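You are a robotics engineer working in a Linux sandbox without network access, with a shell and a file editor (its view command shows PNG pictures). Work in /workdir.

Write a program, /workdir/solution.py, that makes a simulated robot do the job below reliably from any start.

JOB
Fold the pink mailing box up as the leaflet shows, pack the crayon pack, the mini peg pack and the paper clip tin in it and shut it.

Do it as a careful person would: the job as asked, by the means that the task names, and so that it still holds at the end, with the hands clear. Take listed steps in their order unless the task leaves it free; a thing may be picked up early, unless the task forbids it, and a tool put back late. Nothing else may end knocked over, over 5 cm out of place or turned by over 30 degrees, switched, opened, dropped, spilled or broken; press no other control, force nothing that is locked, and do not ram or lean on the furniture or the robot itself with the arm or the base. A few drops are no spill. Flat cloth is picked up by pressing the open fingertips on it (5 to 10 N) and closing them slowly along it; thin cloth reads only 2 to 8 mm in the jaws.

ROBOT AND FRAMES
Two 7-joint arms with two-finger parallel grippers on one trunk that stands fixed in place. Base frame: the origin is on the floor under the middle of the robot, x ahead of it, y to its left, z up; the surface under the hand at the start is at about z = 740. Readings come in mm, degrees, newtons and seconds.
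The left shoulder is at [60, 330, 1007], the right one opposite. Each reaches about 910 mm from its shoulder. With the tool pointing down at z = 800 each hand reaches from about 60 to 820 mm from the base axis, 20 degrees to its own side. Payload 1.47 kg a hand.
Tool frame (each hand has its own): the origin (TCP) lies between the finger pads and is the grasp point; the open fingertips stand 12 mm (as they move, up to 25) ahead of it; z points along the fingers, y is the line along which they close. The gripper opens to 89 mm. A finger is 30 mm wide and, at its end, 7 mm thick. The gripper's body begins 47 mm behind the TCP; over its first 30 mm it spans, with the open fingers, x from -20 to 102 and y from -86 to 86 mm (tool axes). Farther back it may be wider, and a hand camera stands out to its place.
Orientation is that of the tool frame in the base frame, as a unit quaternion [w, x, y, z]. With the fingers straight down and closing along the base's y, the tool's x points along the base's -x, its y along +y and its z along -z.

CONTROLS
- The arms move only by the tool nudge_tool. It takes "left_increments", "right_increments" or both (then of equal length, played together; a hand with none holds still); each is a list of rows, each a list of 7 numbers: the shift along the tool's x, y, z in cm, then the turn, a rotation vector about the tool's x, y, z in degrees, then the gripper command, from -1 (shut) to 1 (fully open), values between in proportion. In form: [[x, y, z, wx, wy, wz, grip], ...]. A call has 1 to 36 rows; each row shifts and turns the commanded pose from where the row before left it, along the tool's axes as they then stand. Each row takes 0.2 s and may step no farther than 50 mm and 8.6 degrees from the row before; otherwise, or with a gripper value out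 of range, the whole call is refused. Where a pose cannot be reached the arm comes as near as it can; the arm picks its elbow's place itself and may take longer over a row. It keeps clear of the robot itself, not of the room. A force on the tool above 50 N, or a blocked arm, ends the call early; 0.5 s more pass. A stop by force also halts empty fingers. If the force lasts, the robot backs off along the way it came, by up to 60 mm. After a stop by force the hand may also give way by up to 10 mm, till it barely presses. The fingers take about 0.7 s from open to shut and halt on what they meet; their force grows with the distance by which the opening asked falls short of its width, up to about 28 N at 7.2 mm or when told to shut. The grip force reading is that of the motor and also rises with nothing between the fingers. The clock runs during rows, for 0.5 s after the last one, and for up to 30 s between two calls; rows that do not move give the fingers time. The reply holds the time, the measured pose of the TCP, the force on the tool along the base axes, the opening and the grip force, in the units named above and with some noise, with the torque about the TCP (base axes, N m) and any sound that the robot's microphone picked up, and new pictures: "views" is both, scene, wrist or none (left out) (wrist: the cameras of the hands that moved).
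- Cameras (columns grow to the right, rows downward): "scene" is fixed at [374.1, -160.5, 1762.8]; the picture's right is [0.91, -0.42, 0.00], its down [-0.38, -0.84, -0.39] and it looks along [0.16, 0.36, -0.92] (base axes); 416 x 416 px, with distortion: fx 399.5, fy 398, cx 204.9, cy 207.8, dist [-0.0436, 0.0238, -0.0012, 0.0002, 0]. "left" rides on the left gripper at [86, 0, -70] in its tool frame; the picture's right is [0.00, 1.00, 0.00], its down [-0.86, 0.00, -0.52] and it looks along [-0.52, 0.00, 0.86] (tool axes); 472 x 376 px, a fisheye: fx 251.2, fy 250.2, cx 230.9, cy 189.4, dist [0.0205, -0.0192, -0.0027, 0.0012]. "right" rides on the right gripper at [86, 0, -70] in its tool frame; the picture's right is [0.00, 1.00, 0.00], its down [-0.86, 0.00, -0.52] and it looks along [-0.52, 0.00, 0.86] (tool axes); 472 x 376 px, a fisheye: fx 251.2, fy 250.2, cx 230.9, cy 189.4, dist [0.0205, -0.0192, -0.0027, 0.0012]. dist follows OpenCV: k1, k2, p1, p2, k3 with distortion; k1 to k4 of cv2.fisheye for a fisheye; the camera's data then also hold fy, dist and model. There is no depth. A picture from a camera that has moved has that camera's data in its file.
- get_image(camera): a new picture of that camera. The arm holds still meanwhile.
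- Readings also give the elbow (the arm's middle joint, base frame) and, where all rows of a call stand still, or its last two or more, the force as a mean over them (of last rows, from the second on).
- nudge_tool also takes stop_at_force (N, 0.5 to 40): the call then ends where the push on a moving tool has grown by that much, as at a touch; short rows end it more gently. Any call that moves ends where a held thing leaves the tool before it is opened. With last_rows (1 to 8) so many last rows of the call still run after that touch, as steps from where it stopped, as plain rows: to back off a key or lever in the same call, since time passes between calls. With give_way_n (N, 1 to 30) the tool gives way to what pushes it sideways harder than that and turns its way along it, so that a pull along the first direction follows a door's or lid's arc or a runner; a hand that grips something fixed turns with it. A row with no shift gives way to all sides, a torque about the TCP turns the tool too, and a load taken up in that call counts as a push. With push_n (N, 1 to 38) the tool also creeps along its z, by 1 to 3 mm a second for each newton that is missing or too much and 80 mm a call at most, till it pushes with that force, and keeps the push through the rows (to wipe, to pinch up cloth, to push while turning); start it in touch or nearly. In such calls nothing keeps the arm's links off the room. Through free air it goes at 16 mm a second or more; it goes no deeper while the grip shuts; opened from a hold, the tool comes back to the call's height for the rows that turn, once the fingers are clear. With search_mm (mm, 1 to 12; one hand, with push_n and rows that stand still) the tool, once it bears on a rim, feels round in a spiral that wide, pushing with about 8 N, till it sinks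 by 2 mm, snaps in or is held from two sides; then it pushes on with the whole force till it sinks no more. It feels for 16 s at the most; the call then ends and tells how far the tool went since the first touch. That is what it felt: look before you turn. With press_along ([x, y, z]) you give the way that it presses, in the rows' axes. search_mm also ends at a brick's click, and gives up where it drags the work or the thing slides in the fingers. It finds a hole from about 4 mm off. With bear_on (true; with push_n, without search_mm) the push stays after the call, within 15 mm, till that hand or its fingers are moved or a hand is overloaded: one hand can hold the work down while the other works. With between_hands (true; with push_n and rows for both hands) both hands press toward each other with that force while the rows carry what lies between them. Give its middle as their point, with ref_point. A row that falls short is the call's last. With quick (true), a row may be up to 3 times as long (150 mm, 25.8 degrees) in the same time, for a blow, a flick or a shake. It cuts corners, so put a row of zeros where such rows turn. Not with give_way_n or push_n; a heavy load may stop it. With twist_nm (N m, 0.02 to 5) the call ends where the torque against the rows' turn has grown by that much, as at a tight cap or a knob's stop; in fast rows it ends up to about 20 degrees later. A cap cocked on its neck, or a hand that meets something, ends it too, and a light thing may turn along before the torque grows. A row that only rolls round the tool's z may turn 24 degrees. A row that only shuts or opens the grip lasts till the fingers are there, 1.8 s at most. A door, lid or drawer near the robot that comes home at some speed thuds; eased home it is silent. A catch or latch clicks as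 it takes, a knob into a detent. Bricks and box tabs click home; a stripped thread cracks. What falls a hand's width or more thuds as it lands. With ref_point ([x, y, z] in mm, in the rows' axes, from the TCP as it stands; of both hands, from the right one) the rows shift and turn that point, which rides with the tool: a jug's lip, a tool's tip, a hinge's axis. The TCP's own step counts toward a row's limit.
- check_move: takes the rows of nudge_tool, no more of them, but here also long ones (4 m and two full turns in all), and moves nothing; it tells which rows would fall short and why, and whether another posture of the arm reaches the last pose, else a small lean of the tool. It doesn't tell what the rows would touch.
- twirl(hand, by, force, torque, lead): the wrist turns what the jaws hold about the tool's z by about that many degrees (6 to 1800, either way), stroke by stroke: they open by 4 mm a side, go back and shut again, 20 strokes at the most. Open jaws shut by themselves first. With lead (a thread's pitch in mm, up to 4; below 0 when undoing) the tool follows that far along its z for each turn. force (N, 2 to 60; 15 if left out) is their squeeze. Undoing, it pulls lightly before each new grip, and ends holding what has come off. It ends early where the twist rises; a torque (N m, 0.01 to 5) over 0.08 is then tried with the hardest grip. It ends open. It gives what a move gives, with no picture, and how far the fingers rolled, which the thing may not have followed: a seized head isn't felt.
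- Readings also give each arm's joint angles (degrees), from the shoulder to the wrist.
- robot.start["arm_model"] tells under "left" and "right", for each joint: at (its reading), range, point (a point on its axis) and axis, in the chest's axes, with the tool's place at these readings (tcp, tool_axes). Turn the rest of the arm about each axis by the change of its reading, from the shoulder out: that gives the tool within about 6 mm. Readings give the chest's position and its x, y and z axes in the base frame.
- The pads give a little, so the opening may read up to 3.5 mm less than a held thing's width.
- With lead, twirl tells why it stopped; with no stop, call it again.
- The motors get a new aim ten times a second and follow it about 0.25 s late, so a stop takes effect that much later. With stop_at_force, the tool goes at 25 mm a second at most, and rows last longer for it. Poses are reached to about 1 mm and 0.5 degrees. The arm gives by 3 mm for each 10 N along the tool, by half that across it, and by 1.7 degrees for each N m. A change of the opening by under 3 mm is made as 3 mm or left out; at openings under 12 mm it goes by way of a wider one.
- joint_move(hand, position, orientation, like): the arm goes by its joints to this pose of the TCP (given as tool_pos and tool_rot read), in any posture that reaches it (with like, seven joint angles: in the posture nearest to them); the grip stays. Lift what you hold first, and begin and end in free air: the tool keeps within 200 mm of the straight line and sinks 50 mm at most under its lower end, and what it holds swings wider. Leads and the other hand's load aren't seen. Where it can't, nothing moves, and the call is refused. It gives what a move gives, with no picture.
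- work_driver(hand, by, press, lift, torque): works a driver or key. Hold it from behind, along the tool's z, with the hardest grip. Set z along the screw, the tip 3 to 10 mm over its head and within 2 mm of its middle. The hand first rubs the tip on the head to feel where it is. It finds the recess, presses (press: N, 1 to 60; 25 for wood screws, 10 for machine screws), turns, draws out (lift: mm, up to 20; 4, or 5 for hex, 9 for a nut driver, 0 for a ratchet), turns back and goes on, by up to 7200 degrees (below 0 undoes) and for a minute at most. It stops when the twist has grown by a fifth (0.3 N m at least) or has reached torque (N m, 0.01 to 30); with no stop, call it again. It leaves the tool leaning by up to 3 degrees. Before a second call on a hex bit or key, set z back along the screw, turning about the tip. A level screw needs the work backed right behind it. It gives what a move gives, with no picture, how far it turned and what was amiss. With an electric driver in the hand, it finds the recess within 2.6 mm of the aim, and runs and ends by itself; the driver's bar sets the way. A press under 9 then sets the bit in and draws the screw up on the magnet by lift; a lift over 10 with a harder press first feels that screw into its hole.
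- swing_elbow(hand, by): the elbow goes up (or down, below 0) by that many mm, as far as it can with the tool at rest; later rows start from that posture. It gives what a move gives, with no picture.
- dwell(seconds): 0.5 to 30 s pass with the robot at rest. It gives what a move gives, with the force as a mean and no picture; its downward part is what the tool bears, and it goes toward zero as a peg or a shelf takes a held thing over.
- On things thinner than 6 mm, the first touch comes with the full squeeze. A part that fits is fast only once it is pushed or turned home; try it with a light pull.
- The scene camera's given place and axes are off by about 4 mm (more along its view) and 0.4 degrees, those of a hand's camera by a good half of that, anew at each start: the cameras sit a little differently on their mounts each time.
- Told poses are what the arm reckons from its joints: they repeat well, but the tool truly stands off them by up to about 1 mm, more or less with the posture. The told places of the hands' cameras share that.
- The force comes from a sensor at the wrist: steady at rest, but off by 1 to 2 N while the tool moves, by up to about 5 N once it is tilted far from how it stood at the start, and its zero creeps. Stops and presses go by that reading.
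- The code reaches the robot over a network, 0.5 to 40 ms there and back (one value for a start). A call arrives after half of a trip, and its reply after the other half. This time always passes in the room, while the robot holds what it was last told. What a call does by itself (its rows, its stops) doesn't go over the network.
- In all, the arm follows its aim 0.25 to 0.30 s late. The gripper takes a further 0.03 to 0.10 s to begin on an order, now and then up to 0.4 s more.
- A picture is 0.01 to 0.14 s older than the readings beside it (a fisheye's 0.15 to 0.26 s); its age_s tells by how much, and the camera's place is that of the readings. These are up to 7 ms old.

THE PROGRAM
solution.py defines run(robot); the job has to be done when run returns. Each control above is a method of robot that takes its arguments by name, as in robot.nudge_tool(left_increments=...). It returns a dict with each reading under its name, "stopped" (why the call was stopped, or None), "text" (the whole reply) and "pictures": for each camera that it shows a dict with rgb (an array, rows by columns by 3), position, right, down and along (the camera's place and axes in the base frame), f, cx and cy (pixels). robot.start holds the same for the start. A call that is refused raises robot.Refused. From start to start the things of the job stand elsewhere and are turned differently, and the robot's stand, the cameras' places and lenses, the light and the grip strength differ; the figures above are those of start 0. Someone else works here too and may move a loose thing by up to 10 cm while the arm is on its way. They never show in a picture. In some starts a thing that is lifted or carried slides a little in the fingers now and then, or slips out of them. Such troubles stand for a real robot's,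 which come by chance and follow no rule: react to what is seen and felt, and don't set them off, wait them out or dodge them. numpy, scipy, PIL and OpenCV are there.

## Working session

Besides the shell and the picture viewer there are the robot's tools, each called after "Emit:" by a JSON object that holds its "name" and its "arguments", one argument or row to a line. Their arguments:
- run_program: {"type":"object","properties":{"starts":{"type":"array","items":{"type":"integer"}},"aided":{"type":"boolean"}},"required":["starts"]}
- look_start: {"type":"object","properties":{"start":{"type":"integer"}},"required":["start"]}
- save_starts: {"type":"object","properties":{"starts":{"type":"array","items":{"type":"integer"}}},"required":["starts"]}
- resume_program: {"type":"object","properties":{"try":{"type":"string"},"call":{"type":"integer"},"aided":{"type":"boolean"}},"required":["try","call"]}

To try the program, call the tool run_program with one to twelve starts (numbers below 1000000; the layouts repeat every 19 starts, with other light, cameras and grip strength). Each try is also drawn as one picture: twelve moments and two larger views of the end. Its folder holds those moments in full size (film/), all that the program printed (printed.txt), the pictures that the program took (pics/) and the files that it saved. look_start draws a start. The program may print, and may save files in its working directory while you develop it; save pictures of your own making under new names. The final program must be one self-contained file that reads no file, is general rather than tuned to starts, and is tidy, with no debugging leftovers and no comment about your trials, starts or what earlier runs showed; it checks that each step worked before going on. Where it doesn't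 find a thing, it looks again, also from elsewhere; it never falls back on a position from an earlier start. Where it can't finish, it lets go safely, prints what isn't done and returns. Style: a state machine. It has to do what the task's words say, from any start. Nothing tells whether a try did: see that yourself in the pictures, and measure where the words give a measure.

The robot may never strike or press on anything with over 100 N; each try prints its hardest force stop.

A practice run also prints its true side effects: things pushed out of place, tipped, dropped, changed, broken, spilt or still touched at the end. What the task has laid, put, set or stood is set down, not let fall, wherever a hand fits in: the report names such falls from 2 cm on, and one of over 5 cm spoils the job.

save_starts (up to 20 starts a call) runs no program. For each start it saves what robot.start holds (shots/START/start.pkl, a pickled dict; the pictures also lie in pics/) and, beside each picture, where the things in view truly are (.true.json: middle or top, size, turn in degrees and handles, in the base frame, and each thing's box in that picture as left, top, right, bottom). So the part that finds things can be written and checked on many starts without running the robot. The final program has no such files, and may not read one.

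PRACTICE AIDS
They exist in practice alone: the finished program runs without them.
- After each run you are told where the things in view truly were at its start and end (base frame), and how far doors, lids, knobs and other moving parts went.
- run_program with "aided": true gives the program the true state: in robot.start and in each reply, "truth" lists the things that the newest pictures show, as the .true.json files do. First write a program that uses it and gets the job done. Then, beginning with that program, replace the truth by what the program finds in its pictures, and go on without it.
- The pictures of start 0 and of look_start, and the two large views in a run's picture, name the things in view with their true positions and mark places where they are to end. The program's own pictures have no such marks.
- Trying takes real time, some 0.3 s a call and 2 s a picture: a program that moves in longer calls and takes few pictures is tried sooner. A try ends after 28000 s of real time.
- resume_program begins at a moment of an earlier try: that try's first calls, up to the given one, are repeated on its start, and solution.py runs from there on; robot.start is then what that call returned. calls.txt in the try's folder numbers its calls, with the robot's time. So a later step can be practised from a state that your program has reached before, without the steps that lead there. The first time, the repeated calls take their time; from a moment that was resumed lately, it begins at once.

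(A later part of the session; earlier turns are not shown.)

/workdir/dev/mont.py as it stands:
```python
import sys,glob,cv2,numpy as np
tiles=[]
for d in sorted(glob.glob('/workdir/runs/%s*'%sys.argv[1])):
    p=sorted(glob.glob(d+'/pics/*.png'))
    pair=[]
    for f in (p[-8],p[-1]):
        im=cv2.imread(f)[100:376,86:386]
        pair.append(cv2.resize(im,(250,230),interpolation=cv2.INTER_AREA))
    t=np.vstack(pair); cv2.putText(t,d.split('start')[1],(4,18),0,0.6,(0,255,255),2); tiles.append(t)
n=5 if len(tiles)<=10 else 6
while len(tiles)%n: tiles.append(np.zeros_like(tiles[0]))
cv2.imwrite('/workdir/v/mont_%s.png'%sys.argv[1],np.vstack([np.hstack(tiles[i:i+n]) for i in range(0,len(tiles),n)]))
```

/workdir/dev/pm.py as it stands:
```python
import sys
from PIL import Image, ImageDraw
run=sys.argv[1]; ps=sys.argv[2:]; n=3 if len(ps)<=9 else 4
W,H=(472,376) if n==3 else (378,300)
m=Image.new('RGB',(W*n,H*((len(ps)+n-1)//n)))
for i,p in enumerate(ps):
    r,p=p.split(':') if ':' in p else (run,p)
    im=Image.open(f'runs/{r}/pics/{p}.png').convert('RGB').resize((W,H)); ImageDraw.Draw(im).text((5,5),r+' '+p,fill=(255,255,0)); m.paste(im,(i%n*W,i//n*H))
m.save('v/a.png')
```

Emit:
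{"name": "run_program", "arguments": {
  "starts": [138,139,140,141,142,143,144,145,146,147]
}}

```text
start 138: the program ran to its end; ended at 882 s after 408 calls; force stops 0; side effects: none; picture: runs/110_start138/film.png
truly, at the start (base frame, mm): pink mailing box middle [603.0, 44.0, 741.0], turned 75.0 degrees; crayon pack middle [783.0, -307.0, 748.0], turned -25.0 degrees; pink mailing box inside top [602.0, 44.0, 743.0], turned 75.0 degrees; mini peg pack middle [622.0, 288.0, 748.0], turned -5.0 degrees; paper clip tin middle [566.0, -181.0, 748.0], turned -94.0 degrees; pink mailing box right back ear middle [543.0, 177.0, 741.0], turned to 0.0 degrees (shut 90.0, open 0.0); pink mailing box right side middle [632.0, 153.0, 741.0], turned to -0.0 degrees (shut 90.0, open 0.0); pink mailing box right lid wing middle [451.0, 189.0, 741.0], turned to 0.0 degrees (shut 90.0, open 0.0); pink mailing box back wall middle [513.0, 68.0, 741.0], turned to -0.0 degrees (shut 90.0, open 0.0); pink mailing box lid middle [428.0, 90.0, 741.0], turned to -0.0 degrees (shut 90.0, open 0.0); pink mailing box right front ear middle [722.0, 129.0, 741.0], turned to -0.0 degrees (shut 90.0, open 0.0); pink mailing box left back ear middle [485.0, -42.0, 741.0], turned to 0.0 degrees (shut 90.0, open 0.0); pink mailing box left lid wing middle [399.0, -7.0, 741.0], turned to 0.0 degrees (shut 90.0, open 0.0); pink mailing box left side middle [574.0, -65.0, 741.0], turned to -0.0 degrees (shut 90.0, open 0.0); pink mailing box lid flap middle [347.0, 112.0, 741.0], turned to 0.0 degrees (shut 90.0, open 0.0); pink mailing box front wall middle [693.0, 20.0, 741.0], turned to -0.0 degrees (shut 90.0, open 0.0)
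truly, at the end (base frame, mm): pink mailing box middle [478.0, -42.0, 741.0], turned 1.0 degrees; pink mailing box wall top middle [480.0, -105.0, 794.0], turned to 91.6 degrees (shut 90.0, open 0.0); pink mailing box front wall middle [480.0, -109.0, 768.0], turned to 89.5 degrees (shut 90.0, open 0.0); pink mailing box inner wall middle [479.0, -102.0, 768.0], turned to 87.6 degrees (shut 90.0, open 0.0); pink mailing box lid flap middle [479.0, -97.0, 773.0], turned to 87.7 degrees (shut 90.0, open 0.0); pink mailing box right front ear middle [537.0, -104.0, 768.0], turned to 89.6 degrees (shut 90.0, open 0.0); pink mailing box lid middle [478.0, -35.0, 795.0], turned to 92.0 degrees (shut 90.0, open 0.0); pink mailing box left lid wing middle [397.0, -39.0, 775.0], turned to 93.4 degrees (shut 90.0, open 0.0); pink mailing box left side middle [392.0, -44.0, 768.0], turned to 90.4 degrees (shut 90.0, open 0.0); pink mailing box back wall middle [477.0, 26.0, 768.0], turned to 87.6 degrees (shut 90.0, open 0.0); pink mailing box right lid wing middle [559.0, -36.0, 775.0], turned to 93.0 degrees (shut 90.0, open 0.0); pink mailing box right side middle [565.0, -40.0, 768.0], turned to 90.4 degrees (shut 90.0, open 0.0); pink mailing box right back ear middle [534.0, 23.0, 768.0], turned to 89.5 degrees (shut 90.0, open 0.0)
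truly, parts that move: pink mailing box right back ear turns from 90 (shut) to 0 (open) degrees: 0 at the start, -4.2 to 166.8 on the way, 89.5 at the end; pink mailing box right side turns from 90 (shut) to 0 (open) degrees: -0 at the start, -0 to 136.7 on the way, 90.4 at the end; pink mailing box right lid wing turns from 90 (shut) to 0 (open) degrees: 0 at the start, 0 to 159.5 on the way, 93 at the end; pink mailing box back wall turns from 90 (shut) to 0 (open) degrees: -0 at the start, -1.4 to 90.5 on the way, 87.6 at the end; pink mailing box lid turns from 90 (shut) to 0 (open) degrees: -0 at the start, -0.5 to 92 on the way, 92 at the end; pink mailing box right front ear turns from 90 (shut) to 0 (open) degrees: -0 at the start, -4.3 to 148.7 on the way, 89.6 at the end; pink mailing box left back ear turns from 90 (shut) to 0 (open) degrees: 0 at the start, -2.7 to 157.6 on the way, 89.5 at the end; pink mailing box left lid wing turns from 90 (shut) to 0 (open) degrees: 0 at the start, 0 to 159.9 on the way, 93.4 at the end
The box is folded, packed and shut.

start 139: the program ran to its end; ended at 861 s after 399 calls; force stops 0; side effects: none; picture: runs/110_start139/film.png
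truly, at the start (base frame, mm): pink mailing box middle [471.0, 189.0, 741.0], turned 137.0 degrees; crayon pack middle [665.0, -103.0, 748.0], turned 10.0 degrees; pink mailing box inside top [470.0, 187.0, 743.0], turned 137.0 degrees; mini peg pack middle [512.0, 443.0, 748.0], turned 64.0 degrees; paper clip tin middle [594.0, -291.0, 748.0], turned -118.0 degrees; pink mailing box left lid wing middle [419.0, -15.0, 741.0], turned to 0.0 degrees (shut 90.0, open 0.0); pink mailing box right side middle [388.0, 266.0, 741.0], turned to -0.0 degrees (shut 90.0, open 0.0); pink mailing box right front ear middle [452.0, 333.0, 741.0], turned to -0.0 degrees (shut 90.0, open 0.0); pink mailing box front wall middle [535.0, 257.0, 741.0], turned to -0.0 degrees (shut 90.0, open 0.0); pink mailing box wall top middle [555.0, 278.0, 741.0], turned to -0.0 degrees (shut 90.0, open 0.0); pink mailing box left back ear middle [490.0, 44.0, 741.0], turned to 0.0 degrees (shut 90.0, open 0.0); pink mailing box right back ear middle [325.0, 198.0, 741.0], turned to 0.0 degrees (shut 90.0, open 0.0); pink mailing box inner wall middle [575.0, 300.0, 741.0], turned to -0.0 degrees (shut 90.0, open 0.0); pink mailing box back wall middle [407.0, 120.0, 741.0], turned to -0.0 degrees (shut 90.0, open 0.0); pink mailing box lid middle [347.0, 56.0, 741.0], turned to -0.0 degrees (shut 90.0, open 0.0); pink mailing box lid flap middle [290.0, -5.0, 741.0], turned to 0.0 degrees (shut 90.0, open 0.0)
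truly, at the end (base frame, mm): pink mailing box middle [475.0, -46.0, 741.0], turned -3.0 degrees; pink mailing box wall top middle [471.0, -110.0, 795.0], turned to 89.8 degrees (shut 90.0, open 0.0); pink mailing box front wall middle [471.0, -113.0, 768.0], turned to 89.5 degrees (shut 90.0, open 0.0); pink mailing box inner wall middle [471.0, -106.0, 768.0], turned to 89.5 degrees (shut 90.0, open 0.0); pink mailing box lid flap middle [471.0, -101.0, 773.0], turned to 87.4 degrees (shut 90.0, open 0.0); pink mailing box right front ear middle [528.0, -113.0, 768.0], turned to 89.6 degrees (shut 90.0, open 0.0); pink mailing box lid middle [475.0, -39.0, 795.0], turned to 92.3 degrees (shut 90.0, open 0.0); pink mailing box left side middle [388.0, -41.0, 768.0], turned to 90.5 degrees (shut 90.0, open 0.0); pink mailing box right lid wing middle [555.0, -47.0, 775.0], turned to 93.8 degrees (shut 90.0, open 0.0); pink mailing box right side middle [561.0, -51.0, 768.0], turned to 89.3 degrees (shut 90.0, open 0.0); pink mailing box back wall middle [478.0, 21.0, 768.0], turned to 87.6 degrees (shut 90.0, open 0.0); pink mailing box right back ear middle [535.0, 14.0, 768.0], turned to 89.4 degrees (shut 90.0, open 0.0)
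truly, parts that move: pink mailing box left lid wing turns from 90 (shut) to 0 (open) degrees: 0 at the start, 0 to 158.7 on the way, 92.7 at the end; pink mailing box right side turns from 90 (shut) to 0 (open) degrees: -0 at the start, -0 to 135.2 on the way, 89.3 at the end; pink mailing box right front ear turns from 90 (shut) to 0 (open) degrees: -0 at the start, -1.7 to 145.7 on the way, 89.6 at the end; pink mailing box front wall turns from 90 (shut) to 0 (open) degrees: -0 at the start, -0.1 to 91.5 on the way, 89.5 at the end; pink mailing box wall top turns from 90 (shut) to 0 (open) degrees: -0 at the start, -0.9 to 91.2 on the way, 89.8 at the end; pink mailing box left back ear turns from 90 (shut) to 0 (open) degrees: 0 at the start, -2.8 to 156.9 on the way, 89.5 at the end; pink mailing box right back ear turns from 90 (shut) to 0 (open) degrees: 0 at the start, -1.7 to 163.5 on the way, 89.4 at the end; pink mailing box inner wall turns from 90 (shut) to 0 (open) degrees: -0 at the start, -0 to 140.4 on the way, 89.5 at the end
The box is folded, packed and shut.

start 140: the program ran to its end; ended at 994 s after 474 calls; force stops 0; side effects: none; picture: runs/110_start140/film.png
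truly, at the start (base frame, mm): pink mailing box middle [611.0, 41.0, 741.0], turned 101.0 degrees; crayon pack middle [851.0, -145.0, 748.0], turned -114.0 degrees; pink mailing box inside top [610.0, 41.0, 743.0], turned 101.0 degrees; mini peg pack middle [691.0, 369.0, 748.0], turned -127.0 degrees; paper clip tin middle [720.0, -217.0, 748.0], turned -105.0 degrees; pink mailing box right back ear middle [499.0, 134.0, 741.0], turned to 0.0 degrees (shut 90.0, open 0.0); pink mailing box right side middle [589.0, 152.0, 741.0], turned to -0.0 degrees (shut 90.0, open 0.0); pink mailing box right lid wing middle [411.0, 105.0, 741.0], turned to 0.0 degrees (shut 90.0, open 0.0); pink mailing box left lid wing middle [450.0, -94.0, 741.0], turned to 0.0 degrees (shut 90.0, open 0.0); pink mailing box right front ear middle [680.0, 170.0, 741.0], turned to -0.0 degrees (shut 90.0, open 0.0); pink mailing box left back ear middle [542.0, -87.0, 741.0], turned to 0.0 degrees (shut 90.0, open 0.0); pink mailing box lid middle [433.0, 6.0, 741.0], turned to -0.0 degrees (shut 90.0, open 0.0); pink mailing box back wall middle [520.0, 23.0, 741.0], turned to -0.0 degrees (shut 90.0, open 0.0); pink mailing box lid flap middle [352.0, -10.0, 741.0], turned to 0.0 degrees (shut 90.0, open 0.0); pink mailing box left side middle [633.0, -70.0, 741.0], turned to -0.0 degrees (shut 90.0, open 0.0); pink mailing box front wall middle [703.0, 59.0, 741.0], turned to -0.0 degrees (shut 90.0, open 0.0)
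truly, at the end (base frame, mm): pink mailing box middle [514.0, -52.0, 741.0], turned -3.0 degrees; pink mailing box wall top middle [511.0, -115.0, 794.0], turned to 90.8 degrees (shut 90.0, open 0.0); pink mailing box front wall middle [510.0, -119.0, 768.0], turned to 89.5 degrees (shut 90.0, open 0.0); pink mailing box inner wall middle [511.0, -112.0, 768.0], turned to 88.7 degrees (shut 90.0, open 0.0); pink mailing box lid flap middle [511.0, -107.0, 770.0], turned to 85.9 degrees (shut 90.0, open 0.0); pink mailing box right front ear middle [567.0, -118.0, 768.0], turned to 89.6 degrees (shut 90.0, open 0.0); pink mailing box lid middle [514.0, -45.0, 793.0], turned to 93.6 degrees (shut 90.0, open 0.0); pink mailing box left side middle [428.0, -47.0, 768.0], turned to 90.7 degrees (shut 90.0, open 0.0); pink mailing box right lid wing middle [595.0, -52.0, 773.0], turned to 94.3 degrees (shut 90.0, open 0.0); pink mailing box right side middle [600.0, -57.0, 768.0], turned to 90.6 degrees (shut 90.0, open 0.0); pink mailing box back wall middle [518.0, 16.0, 768.0], turned to 87.7 degrees (shut 90.0, open 0.0); pink mailing box right back ear middle [574.0, 8.0, 768.0], turned to 89.5 degrees (shut 90.0, open 0.0)
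truly, parts that move: pink mailing box right back ear turns from 90 (shut) to 0 (open) degrees: 0 at the start, -0.6 to 155.9 on the way, 89.5 at the end; pink mailing box right side turns from 90 (shut) to 0 (open) degrees: -0 at the start, -0 to 134.5 on the way, 90.6 at the end; pink mailing box right lid wing turns from 90 (shut) to 0 (open) degrees: 0 at the start, 0 to 162.3 on the way, 94.3 at the end; pink mailing box left lid wing turns from 90 (shut) to 0 (open) degrees: 0 at the start, 0 to 161 on the way, 93.8 at the end; pink mailing box right front ear turns from 90 (shut) to 0 (open) degrees: -0 at the start, -0.6 to 146.4 on the way, 89.6 at the end; pink mailing box left back ear turns from 90 (shut) to 0 (open) degrees: 0 at the start, -2.8 to 158.3 on the way, 89.5 at the end; pink mailing box lid turns from 90 (shut) to 0 (open) degrees: -0 at the start, -0.2 to 93.6 on the way, 93.6 at the end; pink mailing box back wall turns from 90 (shut) to 0 (open) degrees: -0 at the start, -0.7 to 90.5 on the way, 87.7 at the end
Could not roll the front wall over and lock it: the front wall stands at 50 degrees.
The box is folded, packed and shut.

start 141: the program ran to its end; ended at 886 s after 409 calls; force stops 0; side effects: none; picture: runs/110_start141/film.png
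truly, at the start (base frame, mm): pink mailing box middle [583.0, -61.0, 741.0], turned 114.0 degrees; crayon pack middle [815.0, -297.0, 748.0], turned 144.0 degrees; pink mailing box inside top [582.0, -61.0, 743.0], turned 114.0 degrees; mini peg pack middle [651.0, 208.0, 748.0], turned -75.0 degrees; paper clip tin middle [710.0, -253.0, 748.0], turned 119.0 degrees; pink mailing box right side middle [537.0, 43.0, 741.0], turned to -0.0 degrees (shut 90.0, open 0.0); pink mailing box right front ear middle [621.0, 81.0, 741.0], turned to -0.0 degrees (shut 90.0, open 0.0); pink mailing box right back ear middle [453.0, 4.0, 741.0], turned to 0.0 degrees (shut 90.0, open 0.0); pink mailing box left lid wing middle [457.0, -229.0, 741.0], turned to 0.0 degrees (shut 90.0, open 0.0); pink mailing box right lid wing middle [374.0, -44.0, 741.0], turned to 0.0 degrees (shut 90.0, open 0.0); pink mailing box lid flap middle [342.0, -169.0, 741.0], turned to 0.0 degrees (shut 90.0, open 0.0); pink mailing box front wall middle [668.0, -22.0, 741.0], turned to -0.0 degrees (shut 90.0, open 0.0); pink mailing box wall top middle [696.0, -10.0, 741.0], turned to -0.0 degrees (shut 90.0, open 0.0); pink mailing box lid middle [418.0, -135.0, 741.0], turned to -0.0 degrees (shut 90.0, open 0.0); pink mailing box back wall middle [498.0, -99.0, 741.0], turned to -0.0 degrees (shut 90.0, open 0.0); pink mailing box inner wall middle [723.0, 2.0, 741.0], turned to -0.0 degrees (shut 90.0, open 0.0)
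truly, at the end (base frame, mm): pink mailing box middle [509.0, -45.0, 741.0], turned 1.0 degrees; pink mailing box wall top middle [510.0, -108.0, 795.0], turned to 89.8 degrees (shut 90.0, open 0.0); pink mailing box front wall middle [510.0, -111.0, 768.0], turned to 89.5 degrees (shut 90.0, open 0.0); pink mailing box lid flap middle [510.0, -100.0, 775.0], turned to 88.5 degrees (shut 90.0, open 0.0); pink mailing box right front ear middle [567.0, -107.0, 768.0], turned to 89.6 degrees (shut 90.0, open 0.0); pink mailing box left side middle [423.0, -46.0, 768.0], turned to 90.7 degrees (shut 90.0, open 0.0); pink mailing box lid middle [509.0, -37.0, 796.0], turned to 91.1 degrees (shut 90.0, open 0.0); pink mailing box back wall middle [508.0, 23.0, 768.0], turned to 87.5 degrees (shut 90.0, open 0.0); pink mailing box right lid wing middle [590.0, -40.0, 776.0], turned to 93.3 degrees (shut 90.0, open 0.0); pink mailing box right side middle [596.0, -43.0, 768.0], turned to 89.3 degrees (shut 90.0, open 0.0); pink mailing box right back ear middle [566.0, 20.0, 768.0], turned to 89.4 degrees (shut 90.0, open 0.0)
truly, parts that move: pink mailing box right side turns from 90 (shut) to 0 (open) degrees: -0 at the start, -0 to 136.4 on the way, 89.3 at the end; pink mailing box right front ear turns from 90 (shut) to 0 (open) degrees: -0 at the start, -3.6 to 149.2 on the way, 89.6 at the end; pink mailing box right back ear turns from 90 (shut) to 0 (open) degrees: 0 at the start, -3.6 to 163.5 on the way, 89.4 at the end; pink mailing box left lid wing turns from 90 (shut) to 0 (open) degrees: 0 at the start, 0 to 154.4 on the way, 90.1 at the end; pink mailing box right lid wing turns from 90 (shut) to 0 (open) degrees: 0 at the start, 0 to 160.5 on the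 way, 93.3 at the end; pink mailing box lid flap turns from 90 (shut) to 0 (open) degrees: 0 at the start, 0 to 101.3 on the way, 88.5 at the end; pink mailing box front wall turns from 90 (shut) to 0 (open) degrees: -0 at the start, -0.1 to 91.3 on the way, 89.5 at the end; pink mailing box wall top turns from 90 (shut) to 0 (open) degrees: -0 at the start, -0 to 91.8 on the way, 89.8 at the end
The box is folded, packed and shut.

start 142: the program ran to its end; ended at 878 s after 405 calls; force stops 0; side effects: none; picture: runs/110_start142/film.png
truly, at the start (base frame, mm): pink mailing box middle [535.0, 209.0, 741.0], turned 83.0 degrees; crayon pack middle [569.0, -238.0, 748.0], turned 150.0 degrees; pink mailing box inside top [534.0, 209.0, 743.0], turned 83.0 degrees; mini peg pack middle [721.0, 411.0, 748.0], turned 163.0 degrees; paper clip tin middle [684.0, -57.0, 748.0], turned -110.0 degrees; pink mailing box right side middle [549.0, 321.0, 741.0], turned to -0.0 degrees (shut 90.0, open 0.0); pink mailing box right back ear middle [458.0, 333.0, 741.0], turned to 0.0 degrees (shut 90.0, open 0.0); pink mailing box right front ear middle [641.0, 310.0, 741.0], turned to -0.0 degrees (shut 90.0, open 0.0); pink mailing box left side middle [521.0, 97.0, 741.0], turned to -0.0 degrees (shut 90.0, open 0.0); pink mailing box left back ear middle [430.0, 108.0, 741.0], turned to 0.0 degrees (shut 90.0, open 0.0); pink mailing box back wall middle [443.0, 221.0, 741.0], turned to -0.0 degrees (shut 90.0, open 0.0); pink mailing box front wall middle [628.0, 197.0, 741.0], turned to -0.0 degrees (shut 90.0, open 0.0); pink mailing box wall top middle [658.0, 194.0, 741.0], turned to -0.0 degrees (shut 90.0, open 0.0); pink mailing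 box right lid wing middle [365.0, 333.0, 741.0], turned to 0.0 degrees (shut 90.0, open 0.0); pink mailing box left front ear middle [613.0, 85.0, 741.0], turned to -0.0 degrees (shut 90.0, open 0.0); pink mailing box left lid wing middle [340.0, 131.0, 741.0], turned to 0.0 degrees (shut 90.0, open 0.0)
truly, at the end (base frame, mm): pink mailing box middle [504.0, -42.0, 741.0], turned -2.0 degrees; pink mailing box wall top middle [502.0, -106.0, 794.0], turned to 91.0 degrees (shut 90.0, open 0.0); pink mailing box front wall middle [502.0, -109.0, 768.0], turned to 89.5 degrees (shut 90.0, open 0.0); pink mailing box inner wall middle [502.0, -102.0, 768.0], turned to 88.2 degrees (shut 90.0, open 0.0); pink mailing box lid flap middle [503.0, -97.0, 774.0], turned to 87.8 degrees (shut 90.0, open 0.0); pink mailing box right front ear middle [559.0, -107.0, 768.0], turned to 89.6 degrees (shut 90.0, open 0.0); pink mailing box lid middle [504.0, -35.0, 795.0], turned to 91.8 degrees (shut 90.0, open 0.0); pink mailing box left lid wing middle [423.0, -36.0, 775.0], turned to 91.3 degrees (shut 90.0, open 0.0); pink mailing box left side middle [418.0, -40.0, 768.0], turned to 90.4 degrees (shut 90.0, open 0.0); pink mailing box back wall middle [506.0, 25.0, 768.0], turned to 87.6 degrees (shut 90.0, open 0.0); pink mailing box right lid wing middle [585.0, -41.0, 776.0], turned to 94.6 degrees (shut 90.0, open 0.0); pink mailing box right side middle [590.0, -45.0, 768.0], turned to 90.3 degrees (shut 90.0, open 0.0); pink mailing box right back ear middle [563.0, 20.0, 768.0], turned to 89.5 degrees (shut 90.0, open 0.0)
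truly, parts that move: pink mailing box right side turns from 90 (shut) to 0 (open) degrees: -0 at the start, -0 to 135.4 on the way, 90.3 at the end; pink mailing box right back ear turns from 90 (shut) to 0 (open) degrees: 0 at the start, -2.1 to 163 on the way, 89.5 at the end; pink mailing box right front ear turns from 90 (shut) to 0 (open) degrees: -0 at the start, -2.1 to 147.6 on the way, 89.6 at the end; pink mailing box left side turns from 90 (shut) to 0 (open) degrees: -0 at the start, -0 to 135.8 on the way, 90.4 at the end; pink mailing box left back ear turns from 90 (shut) to 0 (open) degrees: 0 at the start, -2.7 to 158.6 on the way, 89.5 at the end; pink mailing box back wall turns from 90 (shut) to 0 (open) degrees: -0 at the start, -1.4 to 90.5 on the way, 87.6 at the end; pink mailing box front wall turns from 90 (shut) to 0 (open) degrees: -0 at the start, -0.2 to 91.1 on the way, 89.5 at the end; pink mailing box wall top turns from 90 (shut) to 0 (open) degrees: -0 at the start, -0.7 to 94.2 on the way, 91 at the end
The box is folded, packed and shut.

start 143: the program ran to its end; ended at 840 s after 387 calls; force stops 0; side effects: none; picture: runs/110_start143/film.png
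truly, at the start (base frame, mm): pink mailing box middle [453.0, -26.0, 741.0], turned -148.0 degrees; crayon pack middle [502.0, -369.0, 748.0], turned 1.0 degrees; pink mailing box inside top [454.0, -27.0, 743.0], turned -148.0 degrees; mini peg pack middle [571.0, 352.0, 748.0], turned 95.0 degrees; paper clip tin middle [641.0, -339.0, 748.0], turned 34.0 degrees; pink mailing box right lid wing middle [464.0, -236.0, 741.0], turned to 0.0 degrees (shut 90.0, open 0.0); pink mailing box right back ear middle [406.0, -164.0, 741.0], turned to 0.0 degrees (shut 90.0, open 0.0); pink mailing box right side middle [357.0, -85.0, 741.0], turned to -0.0 degrees (shut 90.0, open 0.0); pink mailing box lid middle [549.0, -180.0, 741.0], turned to -0.0 degrees (shut 90.0, open 0.0); pink mailing box back wall middle [502.0, -105.0, 741.0], turned to -0.0 degrees (shut 90.0, open 0.0); pink mailing box front wall middle [404.0, 53.0, 741.0], turned to -0.0 degrees (shut 90.0, open 0.0); pink mailing box wall top middle [388.0, 79.0, 741.0], turned to -0.0 degrees (shut 90.0, open 0.0); pink mailing box inner wall middle [373.0, 104.0, 741.0], turned to -0.0 degrees (shut 90.0, open 0.0); pink mailing box right front ear middle [308.0, -7.0, 741.0], turned to -0.0 degrees (shut 90.0, open 0.0); pink mailing box lid flap middle [593.0, -251.0, 741.0], turned to 0.0 degrees (shut 90.0, open 0.0); pink mailing box left front ear middle [501.0, 112.0, 741.0], turned to -0.0 degrees (shut 90.0, open 0.0)
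truly, at the end (base frame, mm): pink mailing box middle [447.0, -38.0, 741.0], turned 1.0 degrees; pink mailing box wall top middle [448.0, -102.0, 794.0], turned to 92.0 degrees (shut 90.0, open 0.0); pink mailing box front wall middle [448.0, -105.0, 768.0], turned to 89.5 degrees (shut 90.0, open 0.0); pink mailing box inner wall middle [448.0, -98.0, 768.0], turned to 87.3 degrees (shut 90.0, open 0.0); pink mailing box lid flap middle [448.0, -94.0, 773.0], turned to 87.4 degrees (shut 90.0, open 0.0); pink mailing box right front ear middle [505.0, -100.0, 768.0], turned to 89.6 degrees (shut 90.0, open 0.0); pink mailing box lid middle [446.0, -31.0, 795.0], turned to 92.3 degrees (shut 90.0, open 0.0); pink mailing box left side middle [360.0, -41.0, 768.0], turned to 89.8 degrees (shut 90.0, open 0.0); pink mailing box back wall middle [445.0, 29.0, 768.0], turned to 87.6 degrees (shut 90.0, open 0.0); pink mailing box right lid wing middle [528.0, -32.0, 775.0], turned to 92.7 degrees (shut 90.0, open 0.0); pink mailing box right side middle [533.0, -36.0, 768.0], turned to 90.8 degrees (shut 90.0, open 0.0); pink mailing box right back ear middle [502.0, 26.0, 768.0], turned to 89.5 degrees (shut 90.0, open 0.0)
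truly, parts that move: pink mailing box right lid wing turns from 90 (shut) to 0 (open) degrees: 0 at the start, 0 to 159.1 on the way, 92.7 at the end; pink mailing box right back ear turns from 90 (shut) to 0 (open) degrees: 0 at the start, -10.8 to 157.9 on the way, 89.5 at the end; pink mailing box right side turns from 90 (shut) to 0 (open) degrees: -0 at the start, -0 to 139.9 on the way, 90.8 at the end; pink mailing box lid turns from 90 (shut) to 0 (open) degrees: -0 at the start, -0.2 to 92.3 on the way, 92.3 at the end; pink mailing box back wall turns from 90 (shut) to 0 (open) degrees: -0 at the start, -1.1 to 90.5 on the way, 87.6 at the end; pink mailing box front wall turns from 90 (shut) to 0 (open) degrees: -0 at the start, -0.1 to 91.5 on the way, 89.5 at the end; pink mailing box wall top turns from 90 (shut) to 0 (open) degrees: -0 at the start, -0 to 94.9 on the way, 92 at the end; pink mailing box inner wall turns from 90 (shut) to 0 (open) degrees: -0 at the start, -0 to 137.5 on the way, 87.3 at the end
The box is folded, packed and shut.

start 144: the program ran to its end; ended at 931 s after 425 calls; force stops 0; side effects: none; picture: runs/110_start144/film.png
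truly, at the start (base frame, mm): pink mailing box middle [465.0, -10.0, 741.0], turned 88.0 degrees; crayon pack middle [601.0, -243.0, 748.0], turned 169.0 degrees; pink mailing box inside top [463.0, -10.0, 743.0], turned 88.0 degrees; mini peg pack middle [699.0, 345.0, 748.0], turned 152.0 degrees; paper clip tin middle [719.0, -213.0, 748.0], turned 115.0 degrees; pink mailing box left side middle [461.0, -123.0, 741.0], turned to -0.0 degrees (shut 90.0, open 0.0); pink mailing box left back ear middle [368.0, -119.0, 741.0], turned to 0.0 degrees (shut 90.0, open 0.0); pink mailing box left front ear middle [553.0, -126.0, 741.0], turned to -0.0 degrees (shut 90.0, open 0.0); pink mailing box left lid wing middle [277.0, -105.0, 741.0], turned to 0.0 degrees (shut 90.0, open 0.0); pink mailing box back wall middle [372.0, -6.0, 741.0], turned to -0.0 degrees (shut 90.0, open 0.0); pink mailing box front wall middle [558.0, -13.0, 741.0], turned to -0.0 degrees (shut 90.0, open 0.0); pink mailing box right back ear middle [377.0, 106.0, 741.0], turned to 0.0 degrees (shut 90.0, open 0.0); pink mailing box right side middle [469.0, 103.0, 741.0], turned to -0.0 degrees (shut 90.0, open 0.0); pink mailing box wall top middle [588.0, -14.0, 741.0], turned to -0.0 degrees (shut 90.0, open 0.0); pink mailing box lid middle [284.0, -3.0, 741.0], turned to -0.0 degrees (shut 90.0, open 0.0); pink mailing box inner wall middle [617.0, -15.0, 741.0], turned to -0.0 degrees (shut 90.0, open 0.0)
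truly, at the end (base frame, mm): pink mailing box middle [479.0, -45.0, 741.0], turned -1.0 degrees; pink mailing box wall top middle [478.0, -108.0, 795.0], turned to 90.2 degrees (shut 90.0, open 0.0); pink mailing box front wall middle [478.0, -112.0, 768.0], turned to 89.5 degrees (shut 90.0, open 0.0); pink mailing box inner wall middle [478.0, -105.0, 768.0], turned to 89.2 degrees (shut 90.0, open 0.0); pink mailing box lid flap middle [478.0, -100.0, 771.0], turned to 86.6 degrees (shut 90.0, open 0.0); pink mailing box right front ear middle [535.0, -109.0, 768.0], turned to 89.6 degrees (shut 90.0, open 0.0); pink mailing box lid middle [479.0, -38.0, 794.0], turned to 92.9 degrees (shut 90.0, open 0.0); pink mailing box left lid wing middle [397.0, -40.0, 774.0], turned to 92.4 degrees (shut 90.0, open 0.0); pink mailing box left side middle [392.0, -44.0, 768.0], turned to 89.4 degrees (shut 90.0, open 0.0); pink mailing box back wall middle [479.0, 23.0, 768.0], turned to 87.7 degrees (shut 90.0, open 0.0); pink mailing box right lid wing middle [560.0, -41.0, 774.0], turned to 93.1 degrees (shut 90.0, open 0.0); pink mailing box right side middle [565.0, -46.0, 768.0], turned to 90.4 degrees (shut 90.0, open 0.0); pink mailing box right back ear middle [536.0, 18.0, 768.0], turned to 89.5 degrees (shut 90.0, open 0.0)
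truly, parts that move: pink mailing box left side turns from 90 (shut) to 0 (open) degrees: -0 at the start, -0 to 136.4 on the way, 89.4 at the end; pink mailing box left back ear turns from 90 (shut) to 0 (open) degrees: 0 at the start, -3.7 to 167.6 on the way, 89.5 at the end; pink mailing box left front ear turns from 90 (shut) to 0 (open) degrees: -0 at the start, -3.8 to 149.5 on the way, 89.6 at the end; pink mailing box left lid wing turns from 90 (shut) to 0 (open) degrees: 0 at the start, 0 to 158.5 on the way, 92.4 at the end; pink mailing box back wall turns from 90 (shut) to 0 (open) degrees: -0 at the start, -1.4 to 90.8 on the way, 87.7 at the end; pink mailing box front wall turns from 90 (shut) to 0 (open) degrees: -0 at the start, -0.2 to 91 on the way, 89.5 at the end; pink mailing box right back ear turns from 90 (shut) to 0 (open) degrees: 0 at the start, -2.7 to 168.3 on the way, 89.5 at the end; pink mailing box right side turns from 90 (shut) to 0 (open) degrees: -0 at the start, -0 to 135.8 on the way, 90.4 at the end
Could not pack the things: the left hand meets nothing.
The box is folded, packed and shut.

start 145: the program ran to its end; ended at 843 s after 391 calls; force stops 0; side effects: none; picture: runs/110_start145/film.png
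truly, at the start (base frame, mm): pink mailing box middle [487.0, 77.0, 741.0], turned 23.0 degrees; crayon pack middle [574.0, -441.0, 748.0], turned 130.0 degrees; pink mailing box inside top [486.0, 79.0, 743.0], turned 23.0 degrees; mini peg pack middle [645.0, 289.0, 748.0], turned -145.0 degrees; paper clip tin middle [749.0, -334.0, 748.0], turned -139.0 degrees; pink mailing box back wall middle [450.0, 163.0, 741.0], turned to -0.0 degrees (shut 90.0, open 0.0); pink mailing box lid middle [416.0, 244.0, 741.0], turned to -0.0 degrees (shut 90.0, open 0.0); pink mailing box left back ear middle [347.0, 119.0, 741.0], turned to 0.0 degrees (shut 90.0, open 0.0); pink mailing box left front ear middle [418.0, -52.0, 741.0], turned to -0.0 degrees (shut 90.0, open 0.0); pink mailing box left lid wing middle [322.0, 208.0, 741.0], turned to 0.0 degrees (shut 90.0, open 0.0); pink mailing box right back ear middle [555.0, 206.0, 741.0], turned to 0.0 degrees (shut 90.0, open 0.0); pink mailing box left side middle [382.0, 33.0, 741.0], turned to -0.0 degrees (shut 90.0, open 0.0); pink mailing box right lid wing middle [509.0, 287.0, 741.0], turned to 0.0 degrees (shut 90.0, open 0.0); pink mailing box inner wall middle [546.0, -63.0, 741.0], turned to -0.0 degrees (shut 90.0, open 0.0); pink mailing box right side middle [591.0, 121.0, 741.0], turned to -0.0 degrees (shut 90.0, open 0.0); pink mailing box lid flap middle [384.0, 321.0, 741.0], turned to 0.0 degrees (shut 90.0, open 0.0)
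truly, at the end (base frame, mm): pink mailing box middle [476.0, -42.0, 741.0], turned -1.0 degrees; pink mailing box wall top middle [475.0, -105.0, 794.0], turned to 90.6 degrees (shut 90.0, open 0.0); pink mailing box front wall middle [475.0, -108.0, 768.0], turned to 89.5 degrees (shut 90.0, open 0.0); pink mailing box inner wall middle [475.0, -101.0, 768.0], turned to 88.7 degrees (shut 90.0, open 0.0); pink mailing box lid flap middle [475.0, -97.0, 769.0], turned to 85.7 degrees (shut 90.0, open 0.0); pink mailing box right front ear middle [531.0, -106.0, 768.0], turned to 89.6 degrees (shut 90.0, open 0.0); pink mailing box lid middle [476.0, -35.0, 793.0], turned to 94.1 degrees (shut 90.0, open 0.0); pink mailing box left side middle [390.0, -40.0, 768.0], turned to 90.9 degrees (shut 90.0, open 0.0); pink mailing box back wall middle [477.0, 26.0, 768.0], turned to 87.7 degrees (shut 90.0, open 0.0); pink mailing box right lid wing middle [556.0, -38.0, 773.0], turned to 94.5 degrees (shut 90.0, open 0.0); pink mailing box right side middle [562.0, -43.0, 768.0], turned to 90.8 degrees (shut 90.0, open 0.0); pink mailing box right back ear middle [534.0, 21.0, 768.0], turned to 89.5 degrees (shut 90.0, open 0.0)
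truly, parts that move: pink mailing box back wall turns from 90 (shut) to 0 (open) degrees: -0 at the start, -0.7 to 90.5 on the way, 87.7 at the end; pink mailing box lid turns from 90 (shut) to 0 (open) degrees: -0 at the start, -0.3 to 94.1 on the way, 94.1 at the end; pink mailing box left back ear turns from 90 (shut) to 0 (open) degrees: 0 at the start, -6.6 to 157.1 on the way, 89.5 at the end; pink mailing box left front ear turns from 90 (shut) to 0 (open) degrees: -0 at the start, -6.6 to 149.3 on the way, 89.6 at the end; pink mailing box left lid wing turns from 90 (shut) to 0 (open) degrees: 0 at the start, 0 to 157.6 on the way, 92 at the end; pink mailing box right back ear turns from 90 (shut) to 0 (open) degrees: 0 at the start, -3.2 to 164.9 on the way, 89.5 at the end; pink mailing box left side turns from 90 (shut) to 0 (open) degrees: -0 at the start, -0 to 137.8 on the way, 90.9 at the end; pink mailing box right lid wing turns from 90 (shut) to 0 (open) degrees: 0 at the start, 0 to 162.1 on the way, 94.5 at the end
The box is folded, packed and shut.

start 146: the program ran to its end; ended at 858 s after 396 calls; force stops 0; side effects: none; picture: runs/110_start146/film.png
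truly, at the start (base frame, mm): pink mailing box middle [467.0, -1.0, 741.0], turned 107.0 degrees; crayon pack middle [670.0, -227.0, 748.0], turned -103.0 degrees; pink mailing box inside top [466.0, -1.0, 743.0], turned 107.0 degrees; mini peg pack middle [730.0, 276.0, 748.0], turned -81.0 degrees; paper clip tin middle [743.0, -54.0, 748.0], turned 173.0 degrees; pink mailing box right side middle [435.0, 107.0, 741.0], turned to -0.0 degrees (shut 90.0, open 0.0); pink mailing box right front ear middle [524.0, 134.0, 741.0], turned to -0.0 degrees (shut 90.0, open 0.0); pink mailing box right back ear middle [346.0, 81.0, 741.0], turned to 0.0 degrees (shut 90.0, open 0.0); pink mailing box left back ear middle [411.0, -136.0, 741.0], turned to 0.0 degrees (shut 90.0, open 0.0); pink mailing box left lid wing middle [320.0, -151.0, 741.0], turned to 0.0 degrees (shut 90.0, open 0.0); pink mailing box left side middle [500.0, -109.0, 741.0], turned to -0.0 degrees (shut 90.0, open 0.0); pink mailing box front wall middle [557.0, 26.0, 741.0], turned to -0.0 degrees (shut 90.0, open 0.0); pink mailing box back wall middle [378.0, -28.0, 741.0], turned to -0.0 degrees (shut 90.0, open 0.0); pink mailing box right lid wing middle [262.0, 44.0, 741.0], turned to 0.0 degrees (shut 90.0, open 0.0); pink mailing box wall top middle [585.0, 34.0, 741.0], turned to -0.0 degrees (shut 90.0, open 0.0); pink mailing box inner wall middle [614.0, 43.0, 741.0], turned to -0.0 degrees (shut 90.0, open 0.0)
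truly, at the end (base frame, mm): pink mailing box middle [478.0, -42.0, 741.0], turned 1.0 degrees; pink mailing box wall top middle [479.0, -106.0, 794.0], turned to 90.6 degrees (shut 90.0, open 0.0); pink mailing box front wall middle [479.0, -109.0, 768.0], turned to 89.5 degrees (shut 90.0, open 0.0); pink mailing box inner wall middle [479.0, -102.0, 768.0], turned to 88.7 degrees (shut 90.0, open 0.0); pink mailing box lid flap middle [479.0, -97.0, 770.0], turned to 86.2 degrees (shut 90.0, open 0.0); pink mailing box right front ear middle [536.0, -105.0, 768.0], turned to 89.6 degrees (shut 90.0, open 0.0); pink mailing box lid middle [478.0, -35.0, 793.0], turned to 93.5 degrees (shut 90.0, open 0.0); pink mailing box left side middle [392.0, -44.0, 768.0], turned to 90.5 degrees (shut 90.0, open 0.0); pink mailing box left lid wing middle [397.0, -39.0, 773.0], turned to 91.4 degrees (shut 90.0, open 0.0); pink mailing box back wall middle [477.0, 25.0, 768.0], turned to 87.7 degrees (shut 90.0, open 0.0); pink mailing box right lid wing middle [559.0, -37.0, 774.0], turned to 94.0 degrees (shut 90.0, open 0.0); pink mailing box right side middle [565.0, -41.0, 768.0], turned to 90.5 degrees (shut 90.0, open 0.0); pink mailing box right back ear middle [534.0, 22.0, 768.0], turned to 89.5 degrees (shut 90.0, open 0.0)
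truly, parts that move: pink mailing box right side turns from 90 (shut) to 0 (open) degrees: -0 at the start, -0 to 137.2 on the way, 90.5 at the end; pink mailing box right front ear turns from 90 (shut) to 0 (open) degrees: -0 at the start, -5.4 to 148.6 on the way, 89.6 at the end; pink mailing box right back ear turns from 90 (shut) to 0 (open) degrees: 0 at the start, -5.3 to 166.5 on the way, 89.5 at the end; pink mailing box left back ear turns from 90 (shut) to 0 (open) degrees: 0 at the start, -4.6 to 158.9 on the way, 89.5 at the end; pink mailing box left lid wing turns from 90 (shut) to 0 (open) degrees: 0 at the start, 0 to 156.8 on the way, 91.4 at the end; pink mailing box left side turns from 90 (shut) to 0 (open) degrees: -0 at the start, -0 to 136.9 on the way, 90.5 at the end; pink mailing box front wall turns from 90 (shut) to 0 (open) degrees: -0 at the start, -0.1 to 91.2 on the way, 89.5 at the end; pink mailing box back wall turns from 90 (shut) to 0 (open) degrees: -0 at the start, -1.4 to 90.5 on the way, 87.7 at the end
The box is folded, packed and shut.

start 147: the program ran to its end; ended at 837 s after 389 calls; force stops 0; side effects: none; picture: runs/110_start147/film.png
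truly, at the start (base frame, mm): pink mailing box middle [634.0, 71.0, 741.0], turned 102.0 degrees; crayon pack middle [671.0, -168.0, 748.0], turned 38.0 degrees; pink mailing box inside top [633.0, 71.0, 743.0], turned 102.0 degrees; mini peg pack middle [587.0, 368.0, 748.0], turned 28.0 degrees; paper clip tin middle [610.0, -335.0, 748.0], turned 115.0 degrees; pink mailing box left lid wing middle [475.0, -66.0, 741.0], turned to 0.0 degrees (shut 90.0, open 0.0); pink mailing box left back ear middle [567.0, -58.0, 741.0], turned to 0.0 degrees (shut 90.0, open 0.0); pink mailing box lid flap middle [375.0, 17.0, 741.0], turned to 0.0 degrees (shut 90.0, open 0.0); pink mailing box right lid wing middle [433.0, 133.0, 741.0], turned to 0.0 degrees (shut 90.0, open 0.0); pink mailing box lid middle [457.0, 34.0, 741.0], turned to -0.0 degrees (shut 90.0, open 0.0); pink mailing box right back ear middle [521.0, 163.0, 741.0], turned to 0.0 degrees (shut 90.0, open 0.0); pink mailing box back wall middle [543.0, 52.0, 741.0], turned to -0.0 degrees (shut 90.0, open 0.0); pink mailing box left side middle [658.0, -39.0, 741.0], turned to -0.0 degrees (shut 90.0, open 0.0); pink mailing box right side middle [611.0, 182.0, 741.0], turned to -0.0 degrees (shut 90.0, open 0.0); pink mailing box right front ear middle [702.0, 201.0, 741.0], turned to -0.0 degrees (shut 90.0, open 0.0); pink mailing box left front ear middle [748.0, -20.0, 741.0], turned to -0.0 degrees (shut 90.0, open 0.0)
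truly, at the end (base frame, mm): pink mailing box middle [478.0, -40.0, 741.0], turned -1.0 degrees; pink mailing box wall top middle [477.0, -103.0, 795.0], turned to 88.2 degrees (shut 90.0, open 0.0); pink mailing box front wall middle [477.0, -107.0, 768.0], turned to 89.5 degrees (shut 90.0, open 0.0); pink mailing box inner wall middle [477.0, -100.0, 769.0], turned to 91.0 degrees (shut 90.0, open 0.0); pink mailing box lid flap middle [477.0, -95.0, 772.0], turned to 87.2 degrees (shut 90.0, open 0.0); pink mailing box right front ear middle [534.0, -105.0, 768.0], turned to 89.6 degrees (shut 90.0, open 0.0); pink mailing box lid middle [479.0, -33.0, 794.0], turned to 92.5 degrees (shut 90.0, open 0.0); pink mailing box left side middle [392.0, -38.0, 768.0], turned to 90.5 degrees (shut 90.0, open 0.0); pink mailing box back wall middle [480.0, 28.0, 768.0], turned to 87.6 degrees (shut 90.0, open 0.0); pink mailing box right lid wing middle [560.0, -38.0, 775.0], turned to 91.7 degrees (shut 90.0, open 0.0); pink mailing box right side middle [565.0, -42.0, 768.0], turned to 89.3 degrees (shut 90.0, open 0.0); pink mailing box right back ear middle [537.0, 22.0, 768.0], turned to 89.5 degrees (shut 90.0, open 0.0)
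truly, parts that move: pink mailing box left lid wing turns from 90 (shut) to 0 (open) degrees: 0 at the start, 0 to 159.2 on the way, 92.9 at the end; pink mailing box left back ear turns from 90 (shut) to 0 (open) degrees: 0 at the start, -2.7 to 157.8 on the way, 89.5 at the end; pink mailing box lid flap turns from 90 (shut) to 0 (open) degrees: 0 at the start, 0 to 101.2 on the way, 87.2 at the end; pink mailing box right lid wing turns from 90 (shut) to 0 (open) degrees: 0 at the start, 0 to 157.5 on the way, 91.7 at the end; pink mailing box lid turns from 90 (shut) to 0 (open) degrees: -0 at the start, -0.3 to 92.5 on the way, 92.5 at the end; pink mailing box right back ear turns from 90 (shut) to 0 (open) degrees: 0 at the start, -0.9 to 156.8 on the way, 89.5 at the end; pink mailing box back wall turns from 90 (shut) to 0 (open) degrees: -0 at the start, -1.4 to 90.5 on the way, 87.6 at the end; pink mailing box left side turns from 90 (shut) to 0 (open) degrees: -0 at the start, -0 to 135.8 on the way, 90.5 at the end
The box is folded, packed and shut.
```

```bash
cd /workdir && python3 dev/mont.py 110
```

```text
(no output)
```

View /workdir/v/mont_110.png

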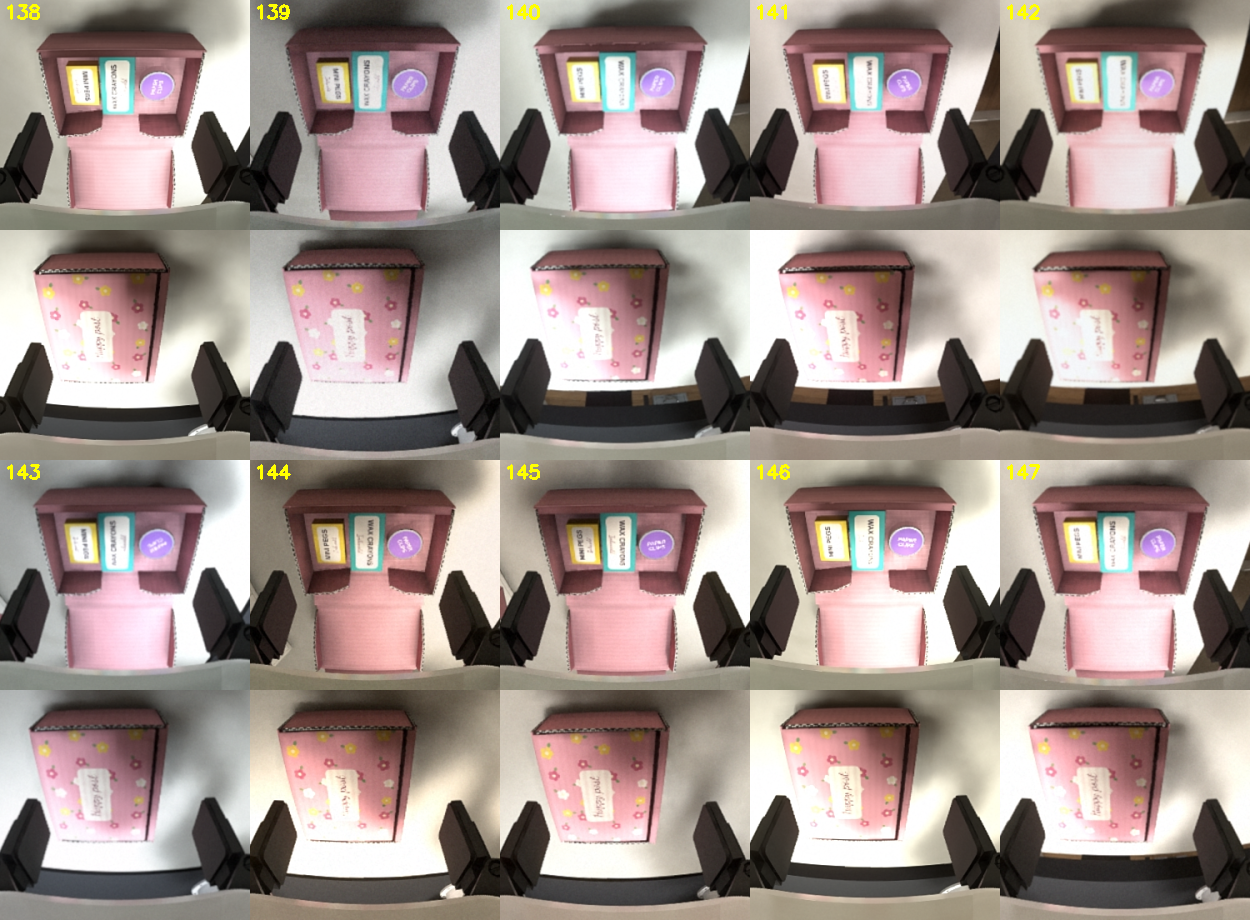

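```bash
cd /workdir && ls runs/110_start144/pics/*.png | xargs -n1 basename | sed 's/.png//' | tail -42 | tr '\n' ' '; echo; grep -n joint_move runs/110_start144/calls.txt | tail -8; echo; ls runs/110_start140/pics/*.png | xargs -n1 basename | sed 's/.png//' | tr '\n' ' '; grep -n joint_move runs/110_start140/calls.txt | tail -8
```

```text
209_right 225_left 226_right 265_right 268_right 275_left 276_right 291_left 292_right 307_left 308_right 323_left 324_right 328_right 331_right 337_left 338_right 340_left 341_right 352_left 353_right 366_right 368_right 370_right 380_right 383_left 395_left 396_right 400_left 406_left 408_left 420_left 423_right 432_right 435_right 437_right 443_left 444_right 453_left 454_right 472_right 474_right 
1:1 5.3 s joint_move
3:3 11.9 s joint_move
7:7 14.5 s joint_move
9:9 16.9 s joint_move
80:80 190.9 s joint_move
83:83 195.6 s joint_move
344:344 743.1 s joint_move
347:347 749.8 s joint_move

000_left 000_right 000_scene 007_left 008_right 014_left 015_right 019_right 022_right 024_right 029_left 031_left 034_left 036_left 037_right 046_left 047_right 069_left 071_left 074_left 076_left 077_right 094_left 095_right 105_left 106_right 122_left 123_right 133_left 134_right 141_left 142_right 150_left 151_right 161_left 162_right 169_left 170_right 177_left 178_right 188_left 189_right 195_left 196_right 212_left 213_right 262_right 264_right 274_left 275_right 284_left 285_right 333_right 336_right 343_left 344_right 359_left 360_right 377_left 378_right 393_left 394_right 398_right 400_right 406_left 407_right 409_left 410_right 412_left 413_right 426_right 428_right 430_right 437_right 439_right 445_right 447_right 457_right 460_left 470_left 473_right 483_right 485_right 487_right 493_left 494_right 504_left 505_right 522_right 525_right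 3:3 12.2 s joint_move
7:7 14.7 s joint_move
9:9 17.2 s joint_move
68:68 164.5 s joint_move
71:71 174.4 s joint_move
230:230 497.0 s joint_move
233:233 501.9 s joint_move
330:330 689.1 s joint_move
```

```bash
cd /workdir && python3 dev/pm.py 110_start144 368_right 370_right 380_right 383_left 395_left 400_left 406_left 408_left 420_left; sed -n 325,362p runs/110_start144/calls.txt | tr '\n' ';'
```

```text
325 701.2 s get_image;326 703.2 s nudge_tool;327 706.2 s nudge_tool;328 708.0 s nudge_tool;329 714.8 s nudge_tool;330 716.3 s nudge_tool;331 718.9 s nudge_tool;332 720.4 s nudge_tool;333 722.2 s nudge_tool;334 722.2 s get_image;335 726.7 s nudge_tool;336 730.4 s nudge_tool;337 730.5 s get_image;338 733.6 s nudge_tool;339 734.6 s nudge_tool;340 736.1 s nudge_tool;341 738.3 s nudge_tool;342 739.0 s nudge_tool;343 741.6 s nudge_tool;344 743.1 s joint_move;345 744.2 s nudge_tool;346 748.4 s nudge_tool;347 749.8 s joint_move;348 750.9 s nudge_tool;349 751.0 s get_image;350 751.0 s get_image;351 762.0 s nudge_tool;352 766.4 s nudge_tool;353 766.5 s get_image;354 769.2 s nudge_tool;355 770.1 s nudge_tool;356 771.7 s nudge_tool;357 775.7 s nudge_tool;358 778.3 s nudge_tool;359 778.3 s get_image;360 784.7 s nudge_tool;361 784.7 s get_image;362 787.0 s nudge_tool;
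```

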